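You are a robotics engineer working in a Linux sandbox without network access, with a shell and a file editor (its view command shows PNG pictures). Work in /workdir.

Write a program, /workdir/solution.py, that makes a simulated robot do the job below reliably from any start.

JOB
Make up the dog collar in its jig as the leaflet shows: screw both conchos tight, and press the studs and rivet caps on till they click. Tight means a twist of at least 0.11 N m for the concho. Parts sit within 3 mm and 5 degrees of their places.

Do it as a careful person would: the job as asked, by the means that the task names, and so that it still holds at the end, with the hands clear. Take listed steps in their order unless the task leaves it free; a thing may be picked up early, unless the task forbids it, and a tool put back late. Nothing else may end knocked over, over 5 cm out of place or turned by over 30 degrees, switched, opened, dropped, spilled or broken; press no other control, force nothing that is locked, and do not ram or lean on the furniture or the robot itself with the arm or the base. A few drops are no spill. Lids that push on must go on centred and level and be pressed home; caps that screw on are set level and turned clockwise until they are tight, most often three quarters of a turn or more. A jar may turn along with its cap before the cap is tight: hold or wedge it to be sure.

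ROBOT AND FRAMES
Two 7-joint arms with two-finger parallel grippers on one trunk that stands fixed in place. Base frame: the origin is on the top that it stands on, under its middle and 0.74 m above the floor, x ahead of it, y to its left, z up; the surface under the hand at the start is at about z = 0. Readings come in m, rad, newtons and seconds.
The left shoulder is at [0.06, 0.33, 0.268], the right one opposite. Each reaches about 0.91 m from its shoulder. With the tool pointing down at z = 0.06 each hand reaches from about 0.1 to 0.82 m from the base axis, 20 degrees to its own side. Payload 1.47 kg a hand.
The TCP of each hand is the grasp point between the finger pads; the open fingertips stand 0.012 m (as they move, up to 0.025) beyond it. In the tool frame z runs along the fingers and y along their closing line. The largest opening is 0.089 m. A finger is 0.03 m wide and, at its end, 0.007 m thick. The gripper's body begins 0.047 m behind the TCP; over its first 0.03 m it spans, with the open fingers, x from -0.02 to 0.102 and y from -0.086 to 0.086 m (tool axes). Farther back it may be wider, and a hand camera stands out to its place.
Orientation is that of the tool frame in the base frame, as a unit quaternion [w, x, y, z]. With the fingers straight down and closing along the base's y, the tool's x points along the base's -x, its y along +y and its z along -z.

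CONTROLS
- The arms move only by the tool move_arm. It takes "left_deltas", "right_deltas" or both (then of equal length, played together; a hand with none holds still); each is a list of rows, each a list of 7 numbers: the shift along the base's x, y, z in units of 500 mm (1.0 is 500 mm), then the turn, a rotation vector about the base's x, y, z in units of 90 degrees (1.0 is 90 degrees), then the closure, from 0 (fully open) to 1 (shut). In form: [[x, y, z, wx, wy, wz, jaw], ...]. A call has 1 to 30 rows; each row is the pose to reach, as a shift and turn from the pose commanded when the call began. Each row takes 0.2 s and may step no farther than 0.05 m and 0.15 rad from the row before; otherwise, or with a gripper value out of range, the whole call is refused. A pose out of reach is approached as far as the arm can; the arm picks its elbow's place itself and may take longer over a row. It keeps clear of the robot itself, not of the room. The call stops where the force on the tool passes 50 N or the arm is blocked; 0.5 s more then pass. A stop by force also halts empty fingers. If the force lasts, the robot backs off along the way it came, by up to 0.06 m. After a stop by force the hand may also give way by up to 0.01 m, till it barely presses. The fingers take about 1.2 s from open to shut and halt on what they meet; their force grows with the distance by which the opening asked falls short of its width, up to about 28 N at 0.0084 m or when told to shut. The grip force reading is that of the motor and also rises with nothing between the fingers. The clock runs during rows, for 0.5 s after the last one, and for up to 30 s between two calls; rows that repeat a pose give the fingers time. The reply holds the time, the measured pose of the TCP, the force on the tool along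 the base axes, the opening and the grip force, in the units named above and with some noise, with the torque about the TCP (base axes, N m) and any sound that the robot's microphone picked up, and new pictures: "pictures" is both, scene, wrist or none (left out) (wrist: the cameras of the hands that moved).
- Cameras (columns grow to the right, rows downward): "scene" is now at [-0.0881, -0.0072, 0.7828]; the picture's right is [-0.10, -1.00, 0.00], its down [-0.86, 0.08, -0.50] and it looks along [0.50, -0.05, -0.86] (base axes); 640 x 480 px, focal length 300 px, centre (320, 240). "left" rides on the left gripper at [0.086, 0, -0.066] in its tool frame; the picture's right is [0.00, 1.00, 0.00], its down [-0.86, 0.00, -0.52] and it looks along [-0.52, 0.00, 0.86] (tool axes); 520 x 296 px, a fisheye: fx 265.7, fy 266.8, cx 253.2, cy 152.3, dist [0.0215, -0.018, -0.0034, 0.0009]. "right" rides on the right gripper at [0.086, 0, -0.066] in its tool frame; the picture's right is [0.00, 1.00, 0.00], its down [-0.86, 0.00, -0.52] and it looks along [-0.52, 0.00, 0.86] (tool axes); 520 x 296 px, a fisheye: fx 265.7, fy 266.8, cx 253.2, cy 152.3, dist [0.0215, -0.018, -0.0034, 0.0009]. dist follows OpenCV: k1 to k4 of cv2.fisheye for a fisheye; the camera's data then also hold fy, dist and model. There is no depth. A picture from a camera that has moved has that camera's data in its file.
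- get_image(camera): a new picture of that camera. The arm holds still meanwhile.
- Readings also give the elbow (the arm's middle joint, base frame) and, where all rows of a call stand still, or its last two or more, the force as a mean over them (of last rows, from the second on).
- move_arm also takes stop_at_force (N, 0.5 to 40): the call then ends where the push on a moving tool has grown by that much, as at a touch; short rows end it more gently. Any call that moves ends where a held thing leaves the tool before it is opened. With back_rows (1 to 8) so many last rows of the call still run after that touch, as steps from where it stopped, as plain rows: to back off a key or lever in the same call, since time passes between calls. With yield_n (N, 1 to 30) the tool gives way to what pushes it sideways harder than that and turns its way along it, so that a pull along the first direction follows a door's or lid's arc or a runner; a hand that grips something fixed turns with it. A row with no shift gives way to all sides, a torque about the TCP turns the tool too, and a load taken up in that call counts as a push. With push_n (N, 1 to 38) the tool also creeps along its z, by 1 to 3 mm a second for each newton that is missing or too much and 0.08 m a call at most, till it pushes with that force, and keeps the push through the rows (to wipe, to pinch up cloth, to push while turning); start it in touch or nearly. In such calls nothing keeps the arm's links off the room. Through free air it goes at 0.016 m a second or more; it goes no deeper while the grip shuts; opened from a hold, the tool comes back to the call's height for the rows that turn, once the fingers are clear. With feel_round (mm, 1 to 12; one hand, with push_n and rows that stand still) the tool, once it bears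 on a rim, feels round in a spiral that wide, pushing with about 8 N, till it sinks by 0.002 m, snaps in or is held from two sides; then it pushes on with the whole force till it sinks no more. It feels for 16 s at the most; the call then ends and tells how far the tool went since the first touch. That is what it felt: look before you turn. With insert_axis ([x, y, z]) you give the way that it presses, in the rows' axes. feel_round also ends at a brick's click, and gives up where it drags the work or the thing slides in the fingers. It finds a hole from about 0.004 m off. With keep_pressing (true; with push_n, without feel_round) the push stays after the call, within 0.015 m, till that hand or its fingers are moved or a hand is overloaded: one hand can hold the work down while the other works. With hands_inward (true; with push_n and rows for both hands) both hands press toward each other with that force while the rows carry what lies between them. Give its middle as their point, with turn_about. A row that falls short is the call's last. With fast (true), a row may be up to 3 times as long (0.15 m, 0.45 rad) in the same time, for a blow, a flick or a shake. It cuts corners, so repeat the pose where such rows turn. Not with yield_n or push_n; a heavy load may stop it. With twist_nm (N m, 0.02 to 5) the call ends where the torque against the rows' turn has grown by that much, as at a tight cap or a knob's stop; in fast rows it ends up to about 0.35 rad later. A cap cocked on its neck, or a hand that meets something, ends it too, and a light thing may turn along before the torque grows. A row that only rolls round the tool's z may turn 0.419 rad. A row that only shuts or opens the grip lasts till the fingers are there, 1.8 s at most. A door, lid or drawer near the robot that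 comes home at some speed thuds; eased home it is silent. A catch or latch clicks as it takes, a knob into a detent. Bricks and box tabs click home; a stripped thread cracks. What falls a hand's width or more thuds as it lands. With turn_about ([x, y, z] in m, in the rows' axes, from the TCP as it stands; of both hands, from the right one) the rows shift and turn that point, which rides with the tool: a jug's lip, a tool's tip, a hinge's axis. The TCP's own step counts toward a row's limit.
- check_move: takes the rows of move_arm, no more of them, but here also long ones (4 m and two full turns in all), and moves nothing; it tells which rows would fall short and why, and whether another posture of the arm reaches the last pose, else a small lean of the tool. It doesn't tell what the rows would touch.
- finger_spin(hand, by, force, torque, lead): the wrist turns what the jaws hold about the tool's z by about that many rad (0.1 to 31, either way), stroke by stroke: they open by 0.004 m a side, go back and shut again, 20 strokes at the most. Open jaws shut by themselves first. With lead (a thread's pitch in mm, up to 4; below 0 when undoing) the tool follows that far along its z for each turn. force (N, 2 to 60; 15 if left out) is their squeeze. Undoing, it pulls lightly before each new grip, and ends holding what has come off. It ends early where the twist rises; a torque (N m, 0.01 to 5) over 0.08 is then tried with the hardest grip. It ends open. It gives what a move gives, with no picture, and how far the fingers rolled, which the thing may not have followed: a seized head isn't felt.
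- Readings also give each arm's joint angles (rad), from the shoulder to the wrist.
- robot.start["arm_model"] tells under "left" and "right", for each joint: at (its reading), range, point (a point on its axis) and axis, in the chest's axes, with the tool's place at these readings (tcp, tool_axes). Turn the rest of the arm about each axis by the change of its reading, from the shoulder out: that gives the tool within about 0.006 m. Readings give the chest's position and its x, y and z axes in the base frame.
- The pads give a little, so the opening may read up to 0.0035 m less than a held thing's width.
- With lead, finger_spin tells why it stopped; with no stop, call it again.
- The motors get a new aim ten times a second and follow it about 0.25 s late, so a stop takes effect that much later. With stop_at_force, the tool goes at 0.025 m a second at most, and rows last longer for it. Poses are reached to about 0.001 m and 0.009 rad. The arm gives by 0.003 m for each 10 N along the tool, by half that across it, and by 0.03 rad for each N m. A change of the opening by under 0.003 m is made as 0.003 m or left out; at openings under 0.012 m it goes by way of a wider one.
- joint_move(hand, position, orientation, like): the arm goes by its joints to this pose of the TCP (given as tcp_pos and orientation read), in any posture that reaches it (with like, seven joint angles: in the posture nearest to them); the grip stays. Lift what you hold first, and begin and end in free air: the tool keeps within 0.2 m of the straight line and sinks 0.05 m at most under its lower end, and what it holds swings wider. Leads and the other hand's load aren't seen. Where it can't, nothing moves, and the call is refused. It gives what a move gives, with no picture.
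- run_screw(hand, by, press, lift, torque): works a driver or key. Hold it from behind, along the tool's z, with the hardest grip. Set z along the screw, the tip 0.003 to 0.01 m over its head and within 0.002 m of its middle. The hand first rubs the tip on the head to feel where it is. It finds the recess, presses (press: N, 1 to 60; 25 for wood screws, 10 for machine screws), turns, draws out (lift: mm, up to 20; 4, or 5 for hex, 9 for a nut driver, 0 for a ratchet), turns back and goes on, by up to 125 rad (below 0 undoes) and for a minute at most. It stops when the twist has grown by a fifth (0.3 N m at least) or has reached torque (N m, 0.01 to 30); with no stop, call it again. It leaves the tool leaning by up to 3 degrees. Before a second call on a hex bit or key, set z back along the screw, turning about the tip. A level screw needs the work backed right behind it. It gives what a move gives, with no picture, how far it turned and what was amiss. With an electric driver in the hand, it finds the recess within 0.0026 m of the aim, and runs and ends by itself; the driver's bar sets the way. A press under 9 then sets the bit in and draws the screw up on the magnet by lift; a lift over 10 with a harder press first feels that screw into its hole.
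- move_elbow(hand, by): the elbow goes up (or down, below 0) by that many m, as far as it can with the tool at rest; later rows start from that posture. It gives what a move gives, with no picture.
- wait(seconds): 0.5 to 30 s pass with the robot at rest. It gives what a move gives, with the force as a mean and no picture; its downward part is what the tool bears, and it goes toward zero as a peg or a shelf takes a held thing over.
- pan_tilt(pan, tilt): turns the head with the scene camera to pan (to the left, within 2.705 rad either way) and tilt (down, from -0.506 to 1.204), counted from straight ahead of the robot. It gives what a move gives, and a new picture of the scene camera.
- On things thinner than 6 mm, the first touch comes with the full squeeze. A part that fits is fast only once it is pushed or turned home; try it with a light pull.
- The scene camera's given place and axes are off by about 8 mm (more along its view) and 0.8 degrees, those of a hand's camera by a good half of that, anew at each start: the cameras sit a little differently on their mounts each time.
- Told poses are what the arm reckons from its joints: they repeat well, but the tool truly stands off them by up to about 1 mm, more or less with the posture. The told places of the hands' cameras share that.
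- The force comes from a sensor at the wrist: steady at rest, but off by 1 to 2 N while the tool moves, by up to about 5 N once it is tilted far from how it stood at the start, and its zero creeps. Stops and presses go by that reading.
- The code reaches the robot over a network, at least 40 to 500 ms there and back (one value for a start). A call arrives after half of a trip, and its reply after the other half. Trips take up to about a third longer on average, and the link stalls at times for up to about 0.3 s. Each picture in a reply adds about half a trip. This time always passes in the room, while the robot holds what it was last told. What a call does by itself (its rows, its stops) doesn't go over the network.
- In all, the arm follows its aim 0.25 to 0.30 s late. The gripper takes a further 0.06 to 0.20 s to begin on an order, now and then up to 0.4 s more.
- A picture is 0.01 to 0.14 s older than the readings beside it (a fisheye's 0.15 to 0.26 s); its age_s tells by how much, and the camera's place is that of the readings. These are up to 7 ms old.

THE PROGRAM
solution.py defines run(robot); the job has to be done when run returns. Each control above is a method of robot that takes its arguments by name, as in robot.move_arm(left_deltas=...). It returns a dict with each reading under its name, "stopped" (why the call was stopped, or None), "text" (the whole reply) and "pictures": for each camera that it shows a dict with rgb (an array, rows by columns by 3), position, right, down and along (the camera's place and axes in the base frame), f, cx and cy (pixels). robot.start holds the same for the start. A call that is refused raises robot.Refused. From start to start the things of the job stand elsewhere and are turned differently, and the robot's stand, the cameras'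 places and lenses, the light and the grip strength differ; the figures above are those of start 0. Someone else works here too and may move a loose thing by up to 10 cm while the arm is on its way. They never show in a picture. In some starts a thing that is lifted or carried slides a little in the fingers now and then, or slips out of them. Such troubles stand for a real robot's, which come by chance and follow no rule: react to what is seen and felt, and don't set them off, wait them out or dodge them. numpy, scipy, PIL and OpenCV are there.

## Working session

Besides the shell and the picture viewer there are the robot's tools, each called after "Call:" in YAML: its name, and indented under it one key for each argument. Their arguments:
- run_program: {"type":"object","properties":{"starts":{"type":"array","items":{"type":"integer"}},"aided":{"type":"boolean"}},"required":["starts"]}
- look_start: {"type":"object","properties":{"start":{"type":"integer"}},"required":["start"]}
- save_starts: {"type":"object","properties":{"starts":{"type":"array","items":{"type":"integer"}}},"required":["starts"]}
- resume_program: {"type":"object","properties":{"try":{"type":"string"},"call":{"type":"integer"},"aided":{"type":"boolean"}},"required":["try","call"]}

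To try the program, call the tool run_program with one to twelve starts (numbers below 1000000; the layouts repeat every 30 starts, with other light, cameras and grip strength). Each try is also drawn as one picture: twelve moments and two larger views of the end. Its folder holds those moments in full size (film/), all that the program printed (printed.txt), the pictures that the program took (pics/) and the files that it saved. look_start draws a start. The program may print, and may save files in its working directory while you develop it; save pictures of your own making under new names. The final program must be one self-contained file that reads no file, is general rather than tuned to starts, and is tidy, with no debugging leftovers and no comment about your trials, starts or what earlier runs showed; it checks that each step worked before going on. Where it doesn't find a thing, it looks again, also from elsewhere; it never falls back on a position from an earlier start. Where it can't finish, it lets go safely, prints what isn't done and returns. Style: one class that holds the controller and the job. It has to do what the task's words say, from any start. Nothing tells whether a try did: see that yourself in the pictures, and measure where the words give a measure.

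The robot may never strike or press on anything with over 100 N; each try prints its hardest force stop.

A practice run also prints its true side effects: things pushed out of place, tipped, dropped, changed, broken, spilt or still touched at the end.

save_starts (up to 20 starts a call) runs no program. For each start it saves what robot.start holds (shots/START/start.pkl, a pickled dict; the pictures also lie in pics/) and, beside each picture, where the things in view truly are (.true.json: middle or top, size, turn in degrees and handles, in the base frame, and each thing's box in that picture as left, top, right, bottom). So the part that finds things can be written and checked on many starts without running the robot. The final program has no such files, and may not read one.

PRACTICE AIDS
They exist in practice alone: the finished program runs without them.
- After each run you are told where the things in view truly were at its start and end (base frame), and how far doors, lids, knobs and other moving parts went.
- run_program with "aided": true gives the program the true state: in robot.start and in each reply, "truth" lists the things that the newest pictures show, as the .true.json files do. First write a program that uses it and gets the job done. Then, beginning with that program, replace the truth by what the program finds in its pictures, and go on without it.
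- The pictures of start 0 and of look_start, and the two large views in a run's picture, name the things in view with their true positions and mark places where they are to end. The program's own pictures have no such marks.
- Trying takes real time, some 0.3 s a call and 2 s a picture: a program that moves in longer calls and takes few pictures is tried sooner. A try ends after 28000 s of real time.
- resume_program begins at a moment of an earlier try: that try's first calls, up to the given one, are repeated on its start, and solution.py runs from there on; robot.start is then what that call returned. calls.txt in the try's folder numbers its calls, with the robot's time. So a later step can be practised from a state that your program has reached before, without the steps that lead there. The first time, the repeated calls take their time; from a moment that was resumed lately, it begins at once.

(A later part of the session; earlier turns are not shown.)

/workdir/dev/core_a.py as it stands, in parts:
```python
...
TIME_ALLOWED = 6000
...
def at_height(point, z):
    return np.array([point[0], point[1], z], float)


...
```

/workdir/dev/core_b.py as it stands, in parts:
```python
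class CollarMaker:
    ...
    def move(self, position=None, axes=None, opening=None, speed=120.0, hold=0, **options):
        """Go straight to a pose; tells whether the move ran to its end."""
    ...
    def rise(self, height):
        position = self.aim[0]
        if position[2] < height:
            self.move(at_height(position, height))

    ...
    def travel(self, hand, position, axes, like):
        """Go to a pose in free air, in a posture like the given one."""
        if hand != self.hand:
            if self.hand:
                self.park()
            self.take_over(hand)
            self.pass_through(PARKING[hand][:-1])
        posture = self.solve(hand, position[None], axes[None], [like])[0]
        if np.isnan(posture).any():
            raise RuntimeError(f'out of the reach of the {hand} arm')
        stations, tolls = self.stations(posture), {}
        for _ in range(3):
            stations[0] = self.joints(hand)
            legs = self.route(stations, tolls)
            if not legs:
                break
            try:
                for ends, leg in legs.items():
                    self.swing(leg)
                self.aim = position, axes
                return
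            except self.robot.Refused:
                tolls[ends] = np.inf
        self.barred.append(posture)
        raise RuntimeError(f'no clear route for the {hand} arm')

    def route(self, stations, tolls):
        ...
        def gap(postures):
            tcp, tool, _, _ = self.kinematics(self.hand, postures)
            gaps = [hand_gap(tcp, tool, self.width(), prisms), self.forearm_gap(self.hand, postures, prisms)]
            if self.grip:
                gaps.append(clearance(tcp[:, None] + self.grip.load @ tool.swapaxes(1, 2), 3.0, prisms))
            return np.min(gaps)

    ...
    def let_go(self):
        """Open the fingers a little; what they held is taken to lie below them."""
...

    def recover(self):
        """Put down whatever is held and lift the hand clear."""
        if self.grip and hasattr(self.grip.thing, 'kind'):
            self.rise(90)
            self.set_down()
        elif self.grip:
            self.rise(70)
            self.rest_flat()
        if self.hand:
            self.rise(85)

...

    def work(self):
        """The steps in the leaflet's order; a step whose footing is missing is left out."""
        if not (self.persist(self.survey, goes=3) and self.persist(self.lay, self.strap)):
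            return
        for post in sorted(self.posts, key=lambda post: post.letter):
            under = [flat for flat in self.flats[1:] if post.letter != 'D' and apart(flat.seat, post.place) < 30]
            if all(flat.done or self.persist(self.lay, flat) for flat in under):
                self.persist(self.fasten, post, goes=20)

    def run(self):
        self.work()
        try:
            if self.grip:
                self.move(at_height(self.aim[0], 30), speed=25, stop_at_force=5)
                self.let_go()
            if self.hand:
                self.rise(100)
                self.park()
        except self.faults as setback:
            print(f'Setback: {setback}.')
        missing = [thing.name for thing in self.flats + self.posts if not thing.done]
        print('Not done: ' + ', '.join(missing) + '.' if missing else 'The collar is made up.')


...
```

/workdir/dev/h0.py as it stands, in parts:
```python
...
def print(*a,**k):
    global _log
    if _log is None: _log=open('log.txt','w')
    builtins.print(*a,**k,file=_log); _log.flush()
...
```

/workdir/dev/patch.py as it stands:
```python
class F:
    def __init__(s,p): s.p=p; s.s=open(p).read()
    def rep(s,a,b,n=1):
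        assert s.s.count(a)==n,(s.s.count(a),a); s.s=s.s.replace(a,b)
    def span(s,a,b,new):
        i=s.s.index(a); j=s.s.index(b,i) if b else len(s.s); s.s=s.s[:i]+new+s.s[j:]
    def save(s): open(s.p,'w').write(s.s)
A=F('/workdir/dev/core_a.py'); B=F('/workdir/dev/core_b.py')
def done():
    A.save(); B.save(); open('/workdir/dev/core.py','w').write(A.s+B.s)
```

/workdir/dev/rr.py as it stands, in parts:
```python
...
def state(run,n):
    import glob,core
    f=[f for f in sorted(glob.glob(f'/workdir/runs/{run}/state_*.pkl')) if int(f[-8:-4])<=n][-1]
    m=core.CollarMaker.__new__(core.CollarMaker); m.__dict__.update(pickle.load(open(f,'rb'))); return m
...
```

```bash
cd /workdir/dev; cat > p_tmp.py <<'E'
from patch import *
B.span("    def recover(self):","    def work(self):",'''    def attempt(self, step, *things):
        """One go at a step; tells whether it reported success."""
        try:
            return step(*things)
        except self.faults as setback:
            print(f'Setback: {setback}.')
            self.setbacks += 1
            return False

    def recover(self):
        """Put down whatever is held, on a free spot or else where it is, and lift the hand clear."""
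        for _ in range(3):
            if self.grip:
                self.rise(80)
                self.attempt(self.set_down if hasattr(self.grip.thing, 'kind') else self.rest_flat)
        if self.grip:
            self.move(at_height(self.aim[0], 20), speed=25, stop_at_force=5)
            self.let_go()
        if self.hand:
            self.rise(85)

    def persist(self, step, *things, goes=10):
        """Repeat a step until it reports success."""
        self.setbacks = 0
        for _ in range(goes):
            if self.state['time'] > TIME_ALLOWED:
                break
            if self.attempt(step, *things):
                return True
            self.attempt(self.recover)
        return False

''')
B.span("""        try:
            if self.grip:
                self.move(at_height(self.aim[0], 30)""","        missing = [","""        if self.hand:
            self.attempt(self.rise, 100)
            self.attempt(self.park)
""")
done()
E
./py p_tmp.py; tail -62 core_b.py; (./py dry.py 0 0 3 7 13 19 > /tmp/d1.txt 2>&1 &) ; ./py dry.py 0 20 21 22 24 26 > /tmp/d2.txt 2>&1; sleep 15; cut -c1-420 /tmp/d1.txt /tmp/d2.txt
```

```text
            self.put_on(post)
        post.done = self.screw(post) if post.kind == 'concho' else self.press(post)
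        if not post.covered:
            self.take_stock(self.look_at(post.axis, 3, height=110), post.axis, (90, 90))
        if not post.done:
            raise RuntimeError(f'the {post.name} is not fast')
        return True

    # The job

    def attempt(self, step, *things):
        """One go at a step; tells whether it reported success."""
        try:
            return step(*things)
        except self.faults as setback:
            print(f'Setback: {setback}.')
            self.setbacks += 1
            return False

    def recover(self):
        """Put down whatever is held, on a free spot or else where it is, and lift the hand clear."""
        for _ in range(3):
            if self.grip:
                self.rise(80)
                self.attempt(self.set_down if hasattr(self.grip.thing, 'kind') else self.rest_flat)
        if self.grip:
            self.move(at_height(self.aim[0], 20), speed=25, stop_at_force=5)
            self.let_go()
        if self.hand:
            self.rise(85)

    def persist(self, step, *things, goes=10):
        """Repeat a step until it reports success."""
        self.setbacks = 0
        for _ in range(goes):
            if self.state['time'] > TIME_ALLOWED:
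                break
            if self.attempt(step, *things):
                return True
            self.attempt(self.recover)
        return False

    def work(self):
        """The steps in the leaflet's order; a step whose footing is missing is left out."""
        if not (self.persist(self.survey, goes=3) and self.persist(self.lay, self.strap)):
            return
        for post in sorted(self.posts, key=lambda post: post.letter):
            under = [flat for flat in self.flats[1:] if post.letter != 'D' and apart(flat.seat, post.place) < 30]
            if all(flat.done or self.persist(self.lay, flat) for flat in under):
                self.persist(self.fasten, post, goes=20)

    def run(self):
        self.work()
        if self.hand:
            self.attempt(self.rise, 100)
            self.attempt(self.park)
        missing = [thing.name for thing in self.flats + self.posts if not thing.done]
        print('Not done: ' + ', '.join(missing) + '.' if missing else 'The collar is made up.')


def run(robot):
    CollarMaker(robot).run()
== 0 The collar is made up.
  calls 576 pics 126 sim 935s cpu 73s rstr33/-0/2.5 rpla73/-0/2.5 rros36/-0/2.5 lros36/0/2.5 rco38>25 rtab22/14/2.5 rst90>26 rst90>22 rst119>89 rst90>22 rst90>22 rst90>22 lst90>90 lst90>22 []
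== 3 The collar is made up.
  calls 559 pics 122 sim 913s cpu 70s rstr33/0/2.5 rpla73/-0/2.5 rros36/0/2.5 lros36/-0/2.5 rco0>0[375. -79.] rtab22/14/2.5 rst90>22 rst90>90 rst90>22 lst90>25 lst90>22 lst90>22 rst90>27 []
== 7 The collar is made up.
  calls 594 pics 130 sim 964s cpu 78s rstr33/-0/2.5 rpla73/0/2.5 rca0>0[375.  95.] lros36/-0/2.5 lros36/0/2.5 rco0>0[ 375. -113.] ltab22/-14/2.5 rst90>90 rst90>22 rst90>22 rst90>27 rst0>0[ 375. -113.] rst90>22 rst90>90 rst90>22 []
== 13 The collar is made up.
  calls 580 pics 126 sim 939s cpu 75s rstr33/0/2.5 rpla73/-0/2.5 lros36/0/2.5 lros36/0/2.5 rco0>0[ 375. -113.] ltab22/-14/2.5 rst90>22 rst90>32 rst90>22 lst90>21 lst90>17 rst90>90 rst90>25 rst90>22 []
== 20 The collar is made up.
  calls 531 pics 118 sim 867s cpu 64s rstr33/-0/2.5 rpla73/0/2.5 rros36/-0/2.5 lros36/0/2.5 rtab22/14/2.5 rst90>22 rst90>22 rst90>90 rst90>22 lst90>22 lst90>27 rst90>22 []
== 21 The collar is made up.
  calls 539 pics 118 sim 887s cpu 65s rstr33/-0/2.5 rpla73/-0/2.5 lros36/-0/2.5 lros36/-0/2.5 lco36>16 ltab22/-14/2.5 lst90>22 lst90>22 lst90>27 rst90>22 rst90>17 rst90>22 []
== 22 The collar is made up.
  calls 560 pics 122 sim 933s cpu 71s rstr33/-0/2.5 rpla73/0/2.5 lros36/0/2.5 lros36/-0/2.5 rco0>0[ 375. -113.] ltab22/-14/2.5 lst90>22 lst90>90 lst90>22 lst90>22 rst90>22 rst90>17 rst90>17 []
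== 24 The collar is made up.
  calls 517 pics 118 sim 842s cpu 59s rstr33/0/2.5 rpla73/0/2.5 rros36/-0/2.5 rros36/-0/2.5 rtab22/14/2.5 lst90>22 rst90>17 rst90>90 rst90>22 rst90>24 rst90>27 rst90>22 []
== 26 The collar is made up.
  calls 553 pics 122 sim 917s cpu 77s rstr33/0/2.5 rpla73/0/2.5 rros36/0/2.5 lros36/0/2.5 rtab22/14/2.5 lst90>22 rst90>27 rst90>17 lst90>22 lst90>88 lst90>22 rst90>32 rst90>22 []
```

```bash
cd /workdir; cut -c1-200 /tmp/d1.txt | tail -2; echo '{"bad":14,"time":3000}' > dev/cfg.json; cat dev/sum.py; df -h . | tail -1
```

```text
== 19 The collar is made up.
  calls 496 pics 114 sim 804s cpu 57s rstr33/-0/2.5 rpla73/0/2.5 rros36/-0/2.5 rros36/-0/2.5 rtab22/14/2.5 rst90>17 rst90>22 rst90>22 lst90>22 lst119>91 lst90>22 []
"""dev: summary of runs: sum.py PREFIX"""
import glob,sys,re,os,pickle,numpy as np
from rr import load
for d in sorted(glob.glob(f'/workdir/runs/{sys.argv[1]}*')):
    L=open(d+'/log.txt').read().split('\n'); print('#',os.path.basename(d),[l for l in L if l.startswith('END')])
    print('  gauges',*[l.split()[2] for l in L if l.startswith(' gauged')],'| felt calls',*[l.split()[4] for l in L if l.startswith(' felt')],'| goes',sum(l.startswith('==') for l in L),'spins',sum('finger_spin' in l for l in L))
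    for l in L:
        if l.startswith(('!!',' NUDGE','   REFUSED','Traceback')) or 'thud' in l or 'crack' in l or 'blocked' in l or 'out of reach' in l: print('  ',re.sub(' +',' ',l)[:170])
        if l.startswith(' examined') and 'err' in l:
            e=np.array(re.search(r'err \[(.*)\]',l).group(1).split(),float); t=re.findall(r'tilt (\d+)',l)
            if np.linalg.norm(e)>2.6 or abs(int(t[0])-int(t[1]))>15: print('   MISFIT',re.sub(' +',' ',l)[9:170])
/dev/vda        252G  4.1G   78G   6% /
```

Call:
run_program:
  starts: [200,201,202,204,205,206,187,193,183,189]
  aided: true

```text
start 200: the program ran to its end; ended at 1570 s after 700 calls; force stops 0; side effects: none; picture: runs/030_start200/film.png
truly, at the start (base frame, m): tan face strap middle [0.363, -0.055, 0.024], turned -90.0 degrees; brass collar plate middle [0.288, 0.02, 0.022], turned -90.0 degrees; red rosette middle [0.288, -0.155, 0.023], turned -90.0 degrees; red rosette middle [0.288, -0.215, 0.023], turned -90.0 degrees; lead ring tab middle [0.361, 0.207, 0.036], turned -90.0 degrees; rivet cap middle [0.266, 0.118, 0.018], turned -178.0 degrees; rivet cap middle [0.268, 0.174, 0.018], turned 129.0 degrees; concho middle [0.288, -0.101, 0.019], turned 90.0 degrees; concho middle [0.384, -0.314, 0.019], turned -18.0 degrees; cone stud middle [0.327, 0.272, 0.019], turned 171.0 degrees; cone stud middle [0.316, 0.082, 0.019], turned 138.0 degrees; cone stud middle [0.414, 0.011, 0.007], turned -65.0 degrees; cone stud middle [0.306, -0.262, 0.019], turned -63.0 degrees; cone stud middle [0.386, -0.366, 0.019], turned 21.0 degrees; cone stud middle [0.296, -0.36, 0.019], turned -81.0 degrees; collar leaflet middle [0.553, -0.135, 0.133], turned -85.0 degrees
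truly, at the end (base frame, m): tan face strap middle [0.21, -0.043, 0.018], turned -90.0 degrees; brass collar plate middle [0.21, -0.043, 0.021], turned -89.0 degrees; red rosette middle [0.21, 0.053, 0.021], turned -91.0 degrees; red rosette middle [0.21, -0.139, 0.021], turned -90.0 degrees; lead ring tab middle [0.211, 0.132, 0.034], turned -90.0 degrees; rivet cap middle [0.21, -0.019, 0.028], turned 82.0 degrees; rivet cap middle [0.21, -0.067, 0.028], turned 130.0 degrees; concho middle [0.21, 0.053, 0.029], turned -173.0 degrees; concho middle [0.21, -0.139, 0.029], turned 94.0 degrees; cone stud middle [0.21, -0.177, 0.029], turned 24.0 degrees; cone stud middle [0.21, 0.123, 0.033], turned -9.0 degrees; cone stud middle [0.21, -0.209, 0.029], turned -36.0 degrees; cone stud middle [0.21, 0.091, 0.029], turned 21.0 degrees; cone stud middle [0.21, -0.101, 0.029], turned 149.0 degrees; cone stud middle [0.21, 0.015, 0.029], turned 155.0 degrees; folded orange t-shirt middle [0.114, 0.716, 0.029], turned -89.0 degrees
Setback: the fingers did not close on the part as planned.
Setback: the cap is not where it was expected.
Setback: the stud is not where it was expected.
Setback: the stud is not where it was expected.
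The collar is made up.

start 201: the program ran to its end; ended at 1335 s after 639 calls; force stops 0; side effects: none; picture: runs/030_start201/film.png
truly, at the start (base frame, m): tan face strap middle [0.363, -0.105, 0.024], turned -90.0 degrees; brass collar plate middle [0.288, -0.03, 0.022], turned -90.0 degrees; red rosette middle [0.288, -0.205, 0.023], turned -90.0 degrees; red rosette middle [0.288, -0.265, 0.023], turned -90.0 degrees; lead ring tab middle [0.361, 0.157, 0.036], turned -90.0 degrees; rivet cap middle [0.307, 0.071, 0.018], turned 81.0 degrees; rivet cap middle [0.413, -0.176, 0.006], turned -94.0 degrees; concho middle [0.408, -0.257, 0.013], turned 90.0 degrees; concho middle [0.37, -0.404, 0.019], turned -34.0 degrees; cone stud middle [0.349, 0.245, 0.007], turned 133.0 degrees; cone stud middle [0.421, -0.116, 0.007], turned -48.0 degrees; cone stud middle [0.302, -0.088, 0.019], turned -102.0 degrees; cone stud middle [0.414, -0.411, 0.007], turned -46.0 degrees; cone stud middle [0.328, -0.381, 0.019], turned -68.0 degrees; cone stud middle [0.341, -0.338, 0.019], turned -99.0 degrees; cream sewing spool middle [0.32, -0.53, 0.022], turned -90.0 degrees
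truly, at the end (base frame, m): tan face strap middle [0.211, -0.092, 0.018], turned -90.0 degrees; brass collar plate middle [0.211, -0.093, 0.021], turned -90.0 degrees; red rosette middle [0.211, 0.003, 0.021], turned -90.0 degrees; red rosette middle [0.211, -0.189, 0.021], turned -91.0 degrees; lead ring tab middle [0.21, 0.083, 0.034], turned -88.0 degrees; rivet cap middle [0.211, -0.069, 0.028], turned 77.0 degrees; rivet cap middle [0.211, -0.117, 0.028], turned 5.0 degrees; concho middle [0.211, -0.189, 0.029], turned 81.0 degrees; concho middle [0.211, 0.003, 0.029], turned -13.0 degrees; cone stud middle [0.211, 0.041, 0.029], turned -84.0 degrees; cone stud middle [0.211, -0.035, 0.029], turned -150.0 degrees; cone stud middle [0.211, -0.259, 0.029], turned -6.0 degrees; cone stud middle [0.211, -0.227, 0.029], turned 17.0 degrees; cone stud middle [0.211, -0.151, 0.029], turned 159.0 degrees; folded orange t-shirt middle [0.114, 0.666, 0.029], turned -89.0 degrees; folded orange t-shirt middle [0.131, 0.671, 0.009], turned -91.0 degrees
The collar is made up.

start 202: the program ran to its end; ended at 1593 s after 716 calls; force stops 0; side effects: none; picture: runs/030_start202/film.png
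truly, at the start (base frame, m): tan face strap middle [0.363, -0.105, 0.024], turned -90.0 degrees; brass collar plate middle [0.288, -0.03, 0.022], turned -90.0 degrees; red rosette middle [0.288, -0.205, 0.023], turned -90.0 degrees; red rosette middle [0.288, -0.265, 0.023], turned -90.0 degrees; lead ring tab middle [0.361, 0.157, 0.036], turned -90.0 degrees; rivet cap middle [0.322, 0.016, 0.018], turned -43.0 degrees; rivet cap middle [0.415, -0.079, 0.006], turned 7.0 degrees; concho middle [0.411, -0.233, 0.007], turned 37.0 degrees; concho middle [0.368, -0.452, 0.007], turned -168.0 degrees; cone stud middle [0.352, 0.208, 0.019], turned 51.0 degrees; cone stud middle [0.434, 0.115, 0.007], turned 69.0 degrees; cone stud middle [0.409, -0.008, 0.007], turned 139.0 degrees; cone stud middle [0.29, -0.41, 0.019], turned -13.0 degrees; cone stud middle [0.29, -0.494, 0.007], turned -116.0 degrees; cone stud middle [0.389, -0.369, 0.019], turned 17.0 degrees; collar leaflet middle [0.561, 0.005, 0.133], turned -96.0 degrees
truly, at the end (base frame, m): tan face strap middle [0.209, -0.092, 0.018], turned -90.0 degrees; brass collar plate middle [0.209, -0.093, 0.021], turned -90.0 degrees; red rosette middle [0.209, 0.003, 0.021], turned -89.0 degrees; red rosette middle [0.21, -0.19, 0.021], turned -90.0 degrees; lead ring tab middle [0.21, 0.083, 0.034], turned -89.0 degrees; rivet cap middle [0.21, -0.069, 0.028], turned -109.0 degrees; rivet cap middle [0.21, -0.117, 0.028], turned 95.0 degrees; concho middle [0.21, 0.003, 0.029], turned 118.0 degrees; concho middle [0.21, -0.189, 0.029], turned -166.0 degrees; cone stud middle [0.21, -0.035, 0.029], turned -158.0 degrees; cone stud middle [0.21, -0.259, 0.029], turned 52.0 degrees; cone stud middle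 [0.21, -0.151, 0.029], turned 68.0 degrees; folded orange t-shirt middle [0.113, 0.666, 0.029], turned -89.0 degrees; folded orange t-shirt middle [0.13, 0.671, 0.009], turned -91.0 degrees; orange t-shirt middle [0.536, 0.703, 0.048], its own corners (two of the hem, then the upper outer ends) [[0.443, 0.695, 0.007], [0.547, 0.721, 0.006], [0.456, 0.577, 0.016], [0.468, 0.762, 0.005]], the middle of its top edge [0.646, 0.671, 0.008], 12% lying open; washing box middle [0.545, 0.68, 0.043], turned -90.0 degrees
The collar is made up.

start 204: the program ran to its end; ended at 2182 s after 1035 calls; force stops 0; side effects: none; picture: runs/030_start204/film.png
truly, at the start (base frame, m): tan face strap middle [0.413, -0.005, 0.024], turned -90.0 degrees; brass collar plate middle [0.338, 0.07, 0.022], turned -90.0 degrees; red rosette middle [0.338, -0.105, 0.023], turned -90.0 degrees; red rosette middle [0.338, -0.165, 0.023], turned -90.0 degrees; lead ring tab middle [0.411, 0.257, 0.036], turned -90.0 degrees; rivet cap middle [0.484, -0.076, 0.006], turned -143.0 degrees; rivet cap middle [0.372, 0.011, 0.018], turned 152.0 degrees; concho middle [0.484, 0.051, 0.007], turned 171.0 degrees; concho middle [0.318, -0.27, 0.019], turned -66.0 degrees; cone stud middle [0.375, 0.3, 0.019], turned 39.0 degrees; cone stud middle [0.476, 0.132, 0.007], turned 116.0 degrees; cone stud middle [0.499, 0.176, 0.007], turned -21.0 degrees; cone stud middle [0.321, -0.332, 0.019], turned -145.0 degrees; cone stud middle [0.434, -0.306, 0.019], turned -44.0 degrees; cone stud middle [0.29, -0.324, 0.019], turned 9.0 degrees; collar board middle [0.33, -0.005, 0.013], turned -90.0 degrees
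truly, at the end (base frame, m): tan face strap middle [0.261, 0.007, 0.018], turned -90.0 degrees; brass collar plate middle [0.261, 0.007, 0.021], turned -90.0 degrees; red rosette middle [0.26, 0.102, 0.021], turned -91.0 degrees; red rosette middle [0.261, -0.089, 0.021], turned -87.0 degrees; lead ring tab middle [0.259, 0.182, 0.034], turned -91.0 degrees; rivet cap middle [0.484, -0.076, 0.006], turned -143.0 degrees; rivet cap middle [0.26, -0.017, 0.028], turned 50.0 degrees; concho middle [0.26, 0.103, 0.029], turned 143.0 degrees; concho middle [0.26, -0.089, 0.029], turned -61.0 degrees; cone stud middle [0.26, -0.159, 0.029], turned 174.0 degrees; cone stud middle [0.26, -0.127, 0.029], turned 153.0 degrees; cone stud middle [0.26, -0.051, 0.029], turned 38.0 degrees; cone stud middle [0.26, 0.065, 0.029], turned 68.0 degrees; folded orange t-shirt middle [0.164, 0.766, 0.029], turned -89.0 degrees; folded orange t-shirt middle [0.181, 0.771, 0.009], turned -91.0 degrees
Setback: the cap is not where it was expected.
Setback: the part slipped out of the fingers.
Not done: cap on post 5.

start 205: the program ran to its end; ended at 1987 s after 771 calls; force stops 0; side effects: none; picture: runs/030_start205/film.png
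truly, at the start (base frame, m): tan face strap middle [0.363, -0.055, 0.024], turned -90.0 degrees; brass collar plate middle [0.288, 0.02, 0.022], turned -90.0 degrees; red rosette middle [0.288, -0.155, 0.023], turned -90.0 degrees; red rosette middle [0.288, -0.215, 0.023], turned -90.0 degrees; lead ring tab middle [0.361, 0.207, 0.036], turned -90.0 degrees; rivet cap middle [0.408, 0.028, 0.006], turned 63.0 degrees; rivet cap middle [0.424, 0.198, 0.006], turned 52.0 degrees; concho middle [0.421, -0.051, 0.007], turned 154.0 degrees; concho middle [0.363, -0.329, 0.019], turned 1.0 degrees; cone stud middle [0.286, 0.288, 0.007], turned -111.0 degrees; cone stud middle [0.419, 0.162, 0.007], turned -159.0 degrees; cone stud middle [0.415, 0.067, 0.007], turned 31.0 degrees; cone stud middle [0.284, -0.301, 0.019], turned -111.0 degrees; cone stud middle [0.371, -0.276, 0.019], turned 43.0 degrees; cone stud middle [0.234, -0.382, 0.019], turned -156.0 degrees; collar leaflet middle [0.577, -0.132, 0.133], turned -88.0 degrees
truly, at the end (base frame, m): tan face strap middle [0.209, -0.042, 0.018], turned -90.0 degrees; brass collar plate middle [0.209, -0.042, 0.021], turned -90.0 degrees; red rosette middle [0.21, 0.053, 0.021], turned -87.0 degrees; red rosette middle [0.209, -0.139, 0.021], turned -91.0 degrees; lead ring tab middle [0.21, 0.133, 0.034], turned -89.0 degrees; rivet cap middle [0.21, -0.019, 0.028], turned -25.0 degrees; rivet cap middle [0.21, -0.067, 0.028], turned -21.0 degrees; concho middle [0.21, 0.053, 0.029], turned 94.0 degrees; concho middle [0.21, -0.139, 0.029], turned 173.0 degrees; cone stud middle [0.21, -0.101, 0.029], turned -51.0 degrees; cone stud middle [0.21, -0.177, 0.029], turned -44.0 degrees; cone stud middle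 [0.21, -0.209, 0.029], turned -27.0 degrees; folded orange t-shirt middle [0.113, 0.716, 0.029], turned -89.0 degrees; folded orange t-shirt middle [0.13, 0.721, 0.009], turned -91.0 degrees; orange t-shirt middle [0.536, 0.753, 0.048], its own corners (two of the hem, then the upper outer ends) [[0.443, 0.745, 0.007], [0.547, 0.771, 0.006], [0.456, 0.627, 0.016], [0.468, 0.812, 0.005]], the middle of its top edge [0.646, 0.721, 0.008], 12% lying open; washing box middle [0.545, 0.73, 0.043], turned -90.0 degrees
Setback: the part slipped out of the fingers.
Setback: no hand can get there.
Setback: no hand can get there.
Setback: no hand can get there.
Setback: no hand can get there.
Setback: no hand can get there.
Setback: no hand can get there.
Setback: no hand can get there.
Setback: the strap needs another grip.
Setback: the part slipped out of the fingers.
The collar is made up.

start 206: the program ran to its end; ended at 1477 s after 648 calls; force stops 0; side effects: none; picture: runs/030_start206/film.png
truly, at the start (base frame, m): tan face strap middle [0.363, -0.055, 0.024], turned -90.0 degrees; brass collar plate middle [0.288, 0.02, 0.022], turned -90.0 degrees; red rosette middle [0.288, -0.155, 0.023], turned -90.0 degrees; red rosette middle [0.288, -0.215, 0.023], turned -90.0 degrees; lead ring tab middle [0.361, 0.207, 0.036], turned -90.0 degrees; rivet cap middle [0.285, 0.158, 0.018], turned 38.0 degrees; rivet cap middle [0.309, -0.1, 0.018], turned 52.0 degrees; concho middle [0.419, -0.001, 0.007], turned -78.0 degrees; concho middle [0.293, -0.355, 0.019], turned -157.0 degrees; cone stud middle [0.349, 0.286, 0.007], turned 108.0 degrees; cone stud middle [0.323, 0.179, 0.019], turned -126.0 degrees; cone stud middle [0.439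, 0.054, 0.007], turned -112.0 degrees; cone stud middle [0.365, -0.396, 0.007], turned -98.0 degrees; cone stud middle [0.243, -0.404, 0.007], turned 114.0 degrees; cone stud middle [0.305, -0.304, 0.019], turned -55.0 degrees; collar leaflet middle [0.559, 0.003, 0.133], turned -93.0 degrees
truly, at the end (base frame, m): tan face strap middle [0.211, -0.044, 0.018], turned -90.0 degrees; brass collar plate middle [0.211, -0.044, 0.021], turned -90.0 degrees; red rosette middle [0.21, 0.052, 0.021], turned -91.0 degrees; red rosette middle [0.21, -0.139, 0.021], turned -90.0 degrees; lead ring tab middle [0.211, 0.132, 0.034], turned -90.0 degrees; rivet cap middle [0.21, -0.067, 0.028], turned 15.0 degrees; rivet cap middle [0.21, -0.019, 0.028], turned 47.0 degrees; concho middle [0.21, 0.053, 0.029], turned -86.0 degrees; concho middle [0.21, -0.139, 0.029], turned -45.0 degrees; cone stud middle [0.21, 0.015, 0.029], turned 39.0 degrees; cone stud middle [0.21, -0.209, 0.029], turned -58.0 degrees; cone stud middle [0.21, -0.101, 0.029], turned -135.0 degrees; folded orange t-shirt middle [0.113, 0.716, 0.029], turned -89.0 degrees; folded orange t-shirt middle [0.13, 0.721, 0.009], turned -91.0 degrees; orange t-shirt middle [0.536, 0.753, 0.048], its own corners (two of the hem, then the upper outer ends) [[0.443, 0.745, 0.007], [0.547, 0.771, 0.006], [0.456, 0.627, 0.016], [0.468, 0.812, 0.005]], the middle of its top edge [0.646, 0.721, 0.008], 12% lying open; washing box middle [0.545, 0.73, 0.043], turned -90.0 degrees
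Setback: the concho has been moved.
Setback: the stud is not where it was expected.
The collar is made up.

start 187: the program ran to its end; ended at 1505 s after 681 calls; force stops 0; side effects: none; picture: runs/030_start187/film.png
truly, at the start (base frame, m): tan face strap middle [0.363, -0.105, 0.024], turned -90.0 degrees; brass collar plate middle [0.288, -0.03, 0.022], turned -90.0 degrees; red rosette middle [0.288, -0.205, 0.023], turned -90.0 degrees; red rosette middle [0.288, -0.265, 0.023], turned -90.0 degrees; lead ring tab middle [0.361, 0.157, 0.036], turned -90.0 degrees; rivet cap middle [0.405, 0.152, 0.006], turned 18.0 degrees; rivet cap middle [0.46, -0.213, 0.006], turned 75.0 degrees; concho middle [0.423, 0.042, 0.007], turned -137.0 degrees; concho middle [0.351, -0.392, 0.019], turned 37.0 degrees; cone stud middle [0.277, 0.241, 0.007], turned 159.0 degrees; cone stud middle [0.437, -0.159, 0.007], turned 39.0 degrees; cone stud middle [0.429, -0.069, 0.007], turned 159.0 degrees; cone stud middle [0.248, -0.452, 0.007], turned -178.0 degrees; cone stud middle [0.337, -0.453, 0.009], turned -97.0 degrees; cone stud middle [0.38, -0.334, 0.019], turned -155.0 degrees; collar leaflet middle [0.586, -0.009, 0.133], turned -89.0 degrees
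truly, at the end (base frame, m): tan face strap middle [0.209, -0.093, 0.018], turned -90.0 degrees; brass collar plate middle [0.209, -0.093, 0.021], turned -90.0 degrees; red rosette middle [0.209, 0.003, 0.021], turned -88.0 degrees; red rosette middle [0.21, -0.189, 0.021], turned -89.0 degrees; lead ring tab middle [0.21, 0.083, 0.034], turned -90.0 degrees; rivet cap middle [0.209, -0.117, 0.028], turned -73.0 degrees; rivet cap middle [0.209, -0.069, 0.028], turned 82.0 degrees; concho middle [0.209, 0.003, 0.029], turned 142.0 degrees; concho middle [0.21, -0.189, 0.029], turned 20.0 degrees; cone stud middle [0.209, -0.035, 0.029], turned 24.0 degrees; cone stud middle [0.21, -0.259, 0.029], turned -6.0 degrees; cone stud middle [0.21, -0.151, 0.029], turned 122.0 degrees; folded orange t-shirt middle [0.113, 0.666, 0.029], turned -89.0 degrees; folded orange t-shirt middle [0.13, 0.671, 0.009], turned -91.0 degrees; orange t-shirt middle [0.536, 0.703, 0.048], its own corners (two of the hem, then the upper outer ends) [[0.443, 0.695, 0.007], [0.547, 0.721, 0.006], [0.456, 0.577, 0.016], [0.468, 0.762, 0.005]], the middle of its top edge [0.646, 0.671, 0.008], 12% lying open; washing box middle [0.545, 0.68, 0.043], turned -90.0 degrees
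The collar is made up.

start 193: the program ran to its end; ended at 1438 s after 689 calls; force stops 0; side effects: none; picture: runs/030_start193/film.png
truly, at the start (base frame, m): tan face strap middle [0.363, -0.105, 0.024], turned -90.0 degrees; brass collar plate middle [0.288, -0.03, 0.022], turned -90.0 degrees; red rosette middle [0.288, -0.205, 0.023], turned -90.0 degrees; red rosette middle [0.288, -0.265, 0.023], turned -90.0 degrees; lead ring tab middle [0.361, 0.157, 0.036], turned -90.0 degrees; rivet cap middle [0.307, -0.107, 0.018], turned 129.0 degrees; rivet cap middle [0.324, -0.041, 0.018], turned -75.0 degrees; concho middle [0.425, -0.241, 0.007], turned 78.0 degrees; concho middle [0.348, -0.346, 0.019], turned -11.0 degrees; cone stud middle [0.439, 0.02, 0.007], turned -18.0 degrees; cone stud middle [0.43, -0.038, 0.007], turned -144.0 degrees; cone stud middle [0.298, -0.368, 0.019], turned 93.0 degrees; cone stud middle [0.41, -0.323, 0.007], turned -174.0 degrees; cone stud middle [0.396, -0.421, 0.019], turned 78.0 degrees; collar leaflet middle [0.579, -0.039, 0.133], turned -93.0 degrees; cream sewing spool middle [0.32, -0.53, 0.022], turned -90.0 degrees
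truly, at the end (base frame, m): tan face strap middle [0.21, -0.092, 0.018], turned -90.0 degrees; brass collar plate middle [0.21, -0.092, 0.021], turned -90.0 degrees; red rosette middle [0.21, 0.003, 0.021], turned -98.0 degrees; red rosette middle [0.211, -0.189, 0.021], turned -94.0 degrees; lead ring tab middle [0.211, 0.083, 0.034], turned -90.0 degrees; rivet cap middle [0.21, -0.069, 0.028], turned 142.0 degrees; rivet cap middle [0.21, -0.117, 0.028], turned 177.0 degrees; concho middle [0.21, 0.003, 0.029], turned 142.0 degrees; concho middle [0.21, -0.189, 0.029], turned -38.0 degrees; cone stud middle [0.21, -0.035, 0.029], turned 16.0 degrees; cone stud middle [0.21, -0.151, 0.029], turned -169.0 degrees; cone stud middle [0.21, -0.259, 0.029], turned 177.0 degrees; folded orange t-shirt middle [0.114, 0.666, 0.029], turned -89.0 degrees; folded orange t-shirt middle [0.131, 0.671, 0.009], turned -91.0 degrees; orange t-shirt middle [0.537, 0.703, 0.048], its own corners (two of the hem, then the upper outer ends) [[0.443, 0.695, 0.007], [0.547, 0.721, 0.006], [0.456, 0.577, 0.016], [0.468, 0.762, 0.005]], the middle of its top edge [0.646, 0.671, 0.008], 12% lying open; washing box middle [0.545, 0.68, 0.043], turned -90.0 degrees
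Setback: the fingers did not close on the part as planned.
Setback: the stud is not where it was expected.
The collar is made up.

start 183: the program ran to its end; ended at 1539 s after 623 calls; force stops 1, the hardest at 70 N; side effects: none; picture: runs/030_start183/film.png
truly, at the start (base frame, m): tan face strap middle [0.363, -0.055, 0.024], turned -90.0 degrees; brass collar plate middle [0.288, 0.02, 0.022], turned -90.0 degrees; red rosette middle [0.288, -0.155, 0.023], turned -90.0 degrees; red rosette middle [0.288, -0.215, 0.023], turned -90.0 degrees; lead ring tab middle [0.361, 0.207, 0.036], turned -90.0 degrees; rivet cap middle [0.461, 0.203, 0.006], turned -157.0 degrees; rivet cap middle [0.413, 0.086, 0.006], turned 100.0 degrees; concho middle [0.439, -0.082, 0.007], turned 102.0 degrees; concho middle [0.395, -0.405, 0.007], turned -67.0 degrees; cone stud middle [0.426, 0.271, 0.007], turned -137.0 degrees; cone stud middle [0.408, 0.155, 0.007], turned -72.0 degrees; cone stud middle [0.305, 0.097, 0.019], turned 32.0 degrees; cone stud middle [0.271, -0.257, 0.019], turned -179.0 degrees; cone stud middle [0.224, -0.45, 0.007], turned -114.0 degrees; cone stud middle [0.319, -0.298, 0.019], turned -122.0 degrees; collar leaflet middle [0.55, -0.109, 0.133], turned -90.0 degrees
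truly, at the end (base frame, m): tan face strap middle [0.209, -0.043, 0.018], turned -90.0 degrees; brass collar plate middle [0.209, -0.043, 0.021], turned -90.0 degrees; red rosette middle [0.209, 0.053, 0.021], turned -90.0 degrees; red rosette middle [0.21, -0.139, 0.021], turned -93.0 degrees; lead ring tab middle [0.21, 0.133, 0.034], turned -89.0 degrees; rivet cap middle [0.209, -0.067, 0.028], turned 149.0 degrees; rivet cap middle [0.209, -0.019, 0.028], turned 11.0 degrees; concho middle [0.209, 0.053, 0.029], turned 17.0 degrees; concho middle [0.209, -0.139, 0.029], turned -80.0 degrees; cone stud middle [0.209, 0.015, 0.029], turned -59.0 degrees; cone stud middle [0.223, -0.439, 0.006], turned -149.0 degrees; cone stud middle [0.209, -0.101, 0.029], turned -50.0 degrees; red sewing spool middle [0.219, -0.472, 0.022], turned -98.0 degrees; cream sewing spool middle [0.32, -0.48, 0.022], turned -90.0 degrees; spool washer middle [0.27, -0.558, 0.019], turned -90.0 degrees; blue sewing spool middle [0.18, -0.48, 0.022], turned -90.0 degrees
Setback: no hand can get there.
Setback: no hand can get there.
Setback: the fingers met something on their way down.
core.py", line 587, in <lambda>
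    scores, found = scan(lambda poses: score(poses, 1.0, 10), starts), []
                                       ~~~~~^^^^^^^^^^^^^^^^
  File "/workdir/dev/core.py", line 582, in score
    afloat = np.abs((poses[:, 2] - extent(kind, axis, -UP))[:, None] - floors).min(1)
    return umr_minimum(a, axis, None, out, keepdims, initial, where)
ValueError: zero-size array to reduction operation minimum which has no identity

start 189: the program ran to its end; ended at 1396 s after 623 calls; force stops 0; side effects: none; picture: runs/030_start189/film.png
truly, at the start (base frame, m): tan face strap middle [0.363, -0.005, 0.024], turned -90.0 degrees; brass collar plate middle [0.288, 0.07, 0.022], turned -90.0 degrees; red rosette middle [0.288, -0.105, 0.023], turned -90.0 degrees; red rosette middle [0.288, -0.165, 0.023], turned -90.0 degrees; lead ring tab middle [0.361, 0.257, 0.036], turned -90.0 degrees; rivet cap middle [0.413, -0.03, 0.006], turned 15.0 degrees; rivet cap middle [0.421, 0.082, 0.006], turned -172.0 degrees; concho middle [0.314, 0.0, 0.019], turned 5.0 degrees; concho middle [0.411, -0.233, 0.007], turned -83.0 degrees; cone stud middle [0.331, 0.312, 0.019], turned -64.0 degrees; cone stud middle [0.294, 0.253, 0.019], turned 39.0 degrees; cone stud middle [0.451, 0.252, 0.007], turned 144.0 degrees; cone stud middle [0.261, -0.314, 0.019], turned -85.0 degrees; cone stud middle [0.319, -0.234, 0.019], turned 77.0 degrees; cone stud middle [0.298, -0.306, 0.019], turned 160.0 degrees; collar leaflet middle [0.559, -0.005, 0.133], turned -90.0 degrees
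truly, at the end (base frame, m): tan face strap middle [0.21, 0.008, 0.018], turned -90.0 degrees; brass collar plate middle [0.209, 0.007, 0.021], turned -90.0 degrees; red rosette middle [0.21, 0.104, 0.021], turned -89.0 degrees; red rosette middle [0.209, -0.089, 0.021], turned -90.0 degrees; lead ring tab middle [0.211, 0.183, 0.034], turned -90.0 degrees; rivet cap middle [0.21, 0.031, 0.028], turned -73.0 degrees; rivet cap middle [0.21, -0.017, 0.028], turned 154.0 degrees; concho middle [0.21, 0.103, 0.029], turned -2.0 degrees; concho middle [0.21, -0.089, 0.029], turned -11.0 degrees; cone stud middle [0.21, -0.159, 0.029], turned -127.0 degrees; cone stud middle [0.21, -0.127, 0.029], turned -17.0 degrees; cone stud middle [0.21, 0.065, 0.029], turned 72.0 degrees; cone stud middle [0.21, -0.051, 0.029], turned -28.0 degrees; folded orange t-shirt middle [0.113, 0.766, 0.029], turned -89.0 degrees; folded orange t-shirt middle [0.13, 0.771, 0.009], turned -91.0 degrees
The collar is made up.
```

```bash
cd /workdir; dev/py sum.py 030 | cut -c1-200
```

```text
# 030_start183 ['END 623 1539.1 220.510285811']
  gauges -0.1 -0.1 0.8 0.8 0.7 0.4 0.3 0.3 | felt calls 5 2 2 2 23 2 2 2 2 2 2 2 2 | goes 25 spins 4
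   !! SETBACK 564 fasten take_part take_part plan_part choose no hand can get there
   !! SETBACK 571 fasten take_part take_part plan_part choose no hand can get there
    NUDGE 578 <stud [ 224.1 -449.8 7. ] tilt 89 az 153 q 0.44 d 0.32>
   !! SETBACK 606 fasten take_part take_part close_on close_on the fingers met something on their way down
   Traceback (most recent call last):
# 030_start187 ['END 681 1505.2 225.878902247']
  gauges -0.1 0.1 0.8 0.8 0.6 0.5 0.1 0.4 0.3 0.1 | felt calls 2 2 2 2 2 2 2 2 2 2 2 2 2 2 2 | goes 26 spins 4
# 030_start189 ['END 623 1396.3 200.492588903']
  gauges 0.1 0.0 0.9 1.1 0.7 0.2 0.2 0.1 0.3 0.5 | felt calls 2 2 2 2 2 2 11 2 2 2 2 2 2 2 2 | goes 22 spins 4
# 030_start193 ['END 689 1438.0 212.048893074']
  gauges 0.0 0.1 0.6 0.6 0.7 0.4 0.2 0.7 0.4 0.1 | felt calls 5 2 2 2 2 2 2 2 2 2 2 2 2 2 2 | goes 27 spins 4
   !! SETBACK 422 fasten take_part take_part close_on close_on the fingers did not close on the part as planned
   !! SETBACK 435 fasten examine examine the stud is not where it was expected
# 030_start200 ['END 700 1569.6 257.127989336']
  gauges 0.2 0.1 0.5 0.9 0.4 0.7 0.4 0.2 0.1 0.3 | felt calls 2 2 2 2 2 2 2 2 2 2 2 2 2 2 2 | goes 27 spins 4
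   !! SETBACK 130 fasten take_part take_part close_on close_on the fingers did not close on the part as planned
   !! SETBACK 143 fasten examine examine the cap is not where it was expected
   !! SETBACK 366 fasten examine examine the stud is not where it was expected
   !! SETBACK 380 fasten examine examine the stud is not where it was expected
# 030_start201 ['END 639 1335.4 219.901161258']
  gauges 0.3 0.3 0.9 1.0 0.5 0.4 0.1 -0.1 0.1 0.0 | felt calls 2 5 2 2 2 2 2 2 11 2 2 2 2 2 2 | goes 23 spins 4
# 030_start202 ['END 716 1592.8 211.972527391']
  gauges 0.1 -0.1 0.1 0.8 0.6 -0.1 0.2 0.5 0.1 0.3 | felt calls 2 2 2 2 2 2 2 2 33 14 2 2 2 2 2 2 | goes 25 spins 4
# 030_start204 ['END 1035 2182.0 291.0164364']
  gauges 0.3 0.8 0.6 0.7 -0.1 0.1 0.1 0.4 0.1 | felt calls 5 2 2 2 2 5 2 2 2 2 2 2 2 2 | goes 45 spins 4
   !! SETBACK 101 fasten examine examine the cap is not where it was expected
   !! GAVE UP cap on post 5
   !! SETBACK 709 fasten put_on travel swing command the part slipped out of the fingers
# 030_start205 ['END 771 1986.4 343.318873599']
  gauges 0.3 0.0 0.8 1.1 0.5 0.5 0.0 0.2 0.6 0.2 | felt calls 2 2 2 2 2 2 2 2 2 2 2 2 2 2 2 | goes 35 spins 4
   !! SETBACK 58 lay seat_flat seat_flat travel swing command the part slipped out of the fingers
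   !! SETBACK 69 lay take_flat take_flat plan_flat choose no hand can get there
   !! SETBACK 79 lay take_flat take_flat plan_flat choose no hand can get there
   !! SETBACK 89 lay take_flat take_flat plan_flat choose no hand can get there
   !! SETBACK 99 lay take_flat take_flat plan_flat choose no hand can get there
   !! SETBACK 109 lay take_flat take_flat plan_flat choose no hand can get there
   !! SETBACK 119 lay take_flat take_flat plan_flat choose no hand can get there
   !! SETBACK 129 lay take_flat take_flat plan_flat choose no hand can get there
   !! SETBACK 148 lay the strap needs another grip
   !! SETBACK 296 fasten put_on travel swing command the part slipped out of the fingers
# 030_start206 ['END 648 1477.1 207.251945796']
  gauges -0.1 -0.1 0.7 0.6 0.7 -0.1 0.3 0.3 0.5 0.4 | felt calls 2 2 2 2 2 2 2 2 2 2 2 2 2 2 2 | goes 26 spins 4
   !! SETBACK 174 fasten take_part take_part the concho has been moved
   !! SETBACK 591 fasten examine examine the stud is not where it was expected
```

```bash
cd /workdir; echo 183; sed -n '/^== 55/,$p' runs/030_start183/log.txt | sed -E 's/ +/ /g' | cut -c1-250 | tail -50; dev/py rr.py 030_start183 579-587 600-608 | cut -c1-230
```

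```text
183
!! SETBACK 606 fasten take_part take_part close_on close_on the fingers met something on their way down
== 607 t=1500 cpu=219 fasten stud on post 9
Traceback (most recent call last):
 File "/workdir/dev/wrap.py", line 118, in run
 try: exec(open(CFG['exp']).read(),dict(globals(),m=m)) if CFG.get('exp') else m.run()
 ~~~~~^^
 File "/workdir/dev/core.py", line 1655, in run
 self.work()
 ~~~~~~~~~^^
 File "/workdir/dev/core.py", line 1652, in work
 self.persist(self.fasten, post, goes=20)
 ~~~~~~~~~~~~^^^^^^^^^^^^^^^^^^^^^^^^^^^^
 File "/workdir/dev/wrap.py", line 61, in persist
 r=super().persist(st,*things,goes=goes+CFG.get('drop',0))
 File "/workdir/dev/core.py", line 1640, in persist
 if self.attempt(step, *things):
 ~~~~~~~~~~~~^^^^^^^^^^^^^^^
 File "/workdir/dev/core.py", line 1616, in attempt
 return step(*things)
 File "/workdir/dev/wrap.py", line 54, in st
 try: return step(*a)
 ~~~~^^^^
 File "/workdir/dev/core.py", line 1594, in fasten
 part = self.examine(part)
 File "/workdir/dev/wrap.py", line 70, in examine
 p=super().examine(part); log(' examined',s.robot.n,show(p),s.truth_of(p)); return p
 File "/workdir/dev/core.py", line 1126, in examine
 self.take_stock(self.look_at(place, 3, height=150), place, (140, 140))
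 ~~~~~~~~~~~~~~~^^^^^^^^^^^^^^^^^^^^^^^^^^^^^^^^^^^^^^^^^^^^^^^^^^^^^^^
 File "/workdir/dev/core.py", line 1105, in take_stock
 self.try_part(kind, self.showing(views, point, prisms, 36), point, least)
 ~~~~~~~~~~~~~^^^^^^^^^^^^^^^^^^^^^^^^^^^^^^^^^^^^^^^^^^^^^^^^^^^^^^^^^^^^
 File "/workdir/dev/core.py", line 1110, in try_part
 part = fit_part(kind, views, point, 4, floors)
 File "/workdir/dev/core.py", line 587, in fit_part
 scores, found = scan(lambda poses: score(poses, 1.0, 10), starts), []
 ~~~~^^^^^^^^^^^^^^^^^^^^^^^^^^^^^^^^^^^^^^^^^^^^^
 File "/workdir/dev/core.py", line 463, in scan
 return np.concatenate([score(batch) for batch in np.array_split(candidates, 1 + len(candidates) // 1000)])
 ~~~~~^^^^^^^
 File "/workdir/dev/core.py", line 587, in <lambda>
 scores, found = scan(lambda poses: score(poses, 1.0, 10), starts), []
 ~~~~~^^^^^^^^^^^^^^^^
 File "/workdir/dev/core.py", line 582, in score
 afloat = np.abs((poses[:, 2] - extent(kind, axis, -UP))[:, None] - floors).min(1)
ValueError: zero-size array to reduction operation minimum which has no identity

END 623 1539.1 220.510285811
579 1421.3 r joint  p[309.3 -279.9 156.7] F[0.3 -0.2 0.2] w88.5 g0.2 
580 1424.2 r joint  p[465.4 -429.1 182.6] F[0. -0.1 0.4] w88.5 g0.1 
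581 1427.0 r joint  p[222.8 -460.4  73.4] F[0.6 -0.1 0. ] w88.5 g0.1 
582 1429.4 r move_ 8r[0.  0. -10.] p[225.1 -461.5  70.2] F[-1.4 4.3 22.6] w18.0 g27.7 
583 1430.6 r move_ 2r[0.  0. -18.] p[227.3 -462.3  72.6] F[-0.3 1.5 12. ] w10.7 g27.8 stops so far: 1, the hardest at 70 N | stopped in row 1 (right hand): the force on the tool passed its limit 
584 1431.9 r move_ 24r[-4.1  2.1 -37.1] {'stop_at_force': 3} p[227.4 -462.4  74.2] F[1.2 0.4 5.9] w6.5 g28.0 stops so far: 1, the hardest at 70 N | stopped in row 2 (right hand): the force on the tool changed by as muc
585 1433.2 r move_ 2r[-0.2 0.1 -0.7] p[226.5 -462.3  73.8] F[0.7 0. 6.7] w6.0 g27.7 stops so far: 1, the hardest at 70 N
586 1435.0 r move_ 14r[9.2 22.2 0. ] {'stop_at_force': 8} p[227.4 -457.2  72.7] F[0.4 0.1 0.6] w0.0 g20.6 stops so far: 1, the hardest at 70 N | stopped in row 5 (right hand): the force on the tool changed by as muc
587 1436.6 r move_ 4r[0. 0. 40.] p[227.2 -457.7 111.9] F[0.2 -0.4 0.4] w0.0 g20.0 stops so far: 1, the hardest at 70 N

600 1484.7 l joint  p[349.9 193.8 299.7] F[-1.  0.3 0. ] w0.0 g22.4 stops so far: 1, the hardest at 70 N
601 1487.6 l joint  p[443.8 -146.2 302. ] F[-0.9 0.4 -0.2] w0.0 g21.9 stops so far: 1, the hardest at 70 N
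602 1490.5 l joint  p[228.4 -428.4  75.1] F[-1.1 0.3 -0.1] w0.0 g22.3 stops so far: 1, the hardest at 70 N
603 1493.8 l move_ 2r[0. 0. 0.] {'pictures': 'wrist'} p[228.4 -428.4  75. ] F[-1.1 0.4 0. ] w88.7 g0.0 stops so far: 1, the hardest at 70 N
604 1496.1 l move_ 6r[-0.1 -1. -10. ] p[228.2 -430.  64.7] F[-1.  0.3 -0.3] w24.8 g0.1 stops so far: 1, the hardest at 70 N
605 1497.5 l move_ 3r[0.  0. -22.] p[230.5 -435.9  59.3] F[0. -0.4 13.4] w27.5 g4.7 stops so far: 1, the hardest at 70 N
606 1499.1 l move_ 6r[-0.7  0.7 -13. ] {'stop_at_force': 7} p[230.6 -436.9  60.1] F[-1.2 1.7 2.5] w25.5 g0.1 stops so far: 1, the hardest at 70 N | stopped in row 4 (left hand): the force on the tool changed by as much
607 1500.3 l move_ 2r[0.  0. 24.5] p[230.9 -436.1  82.9] F[-1.1 0.3 -0.3] w24.8 g0.1 stops so far: 1, the hardest at 70 N
608 1503.1 l joint  p[449.1 -141.4 317.7] F[-1.  0.1 -0.1] w24.8 g0.1 stops so far: 1, the hardest at 70 N
```

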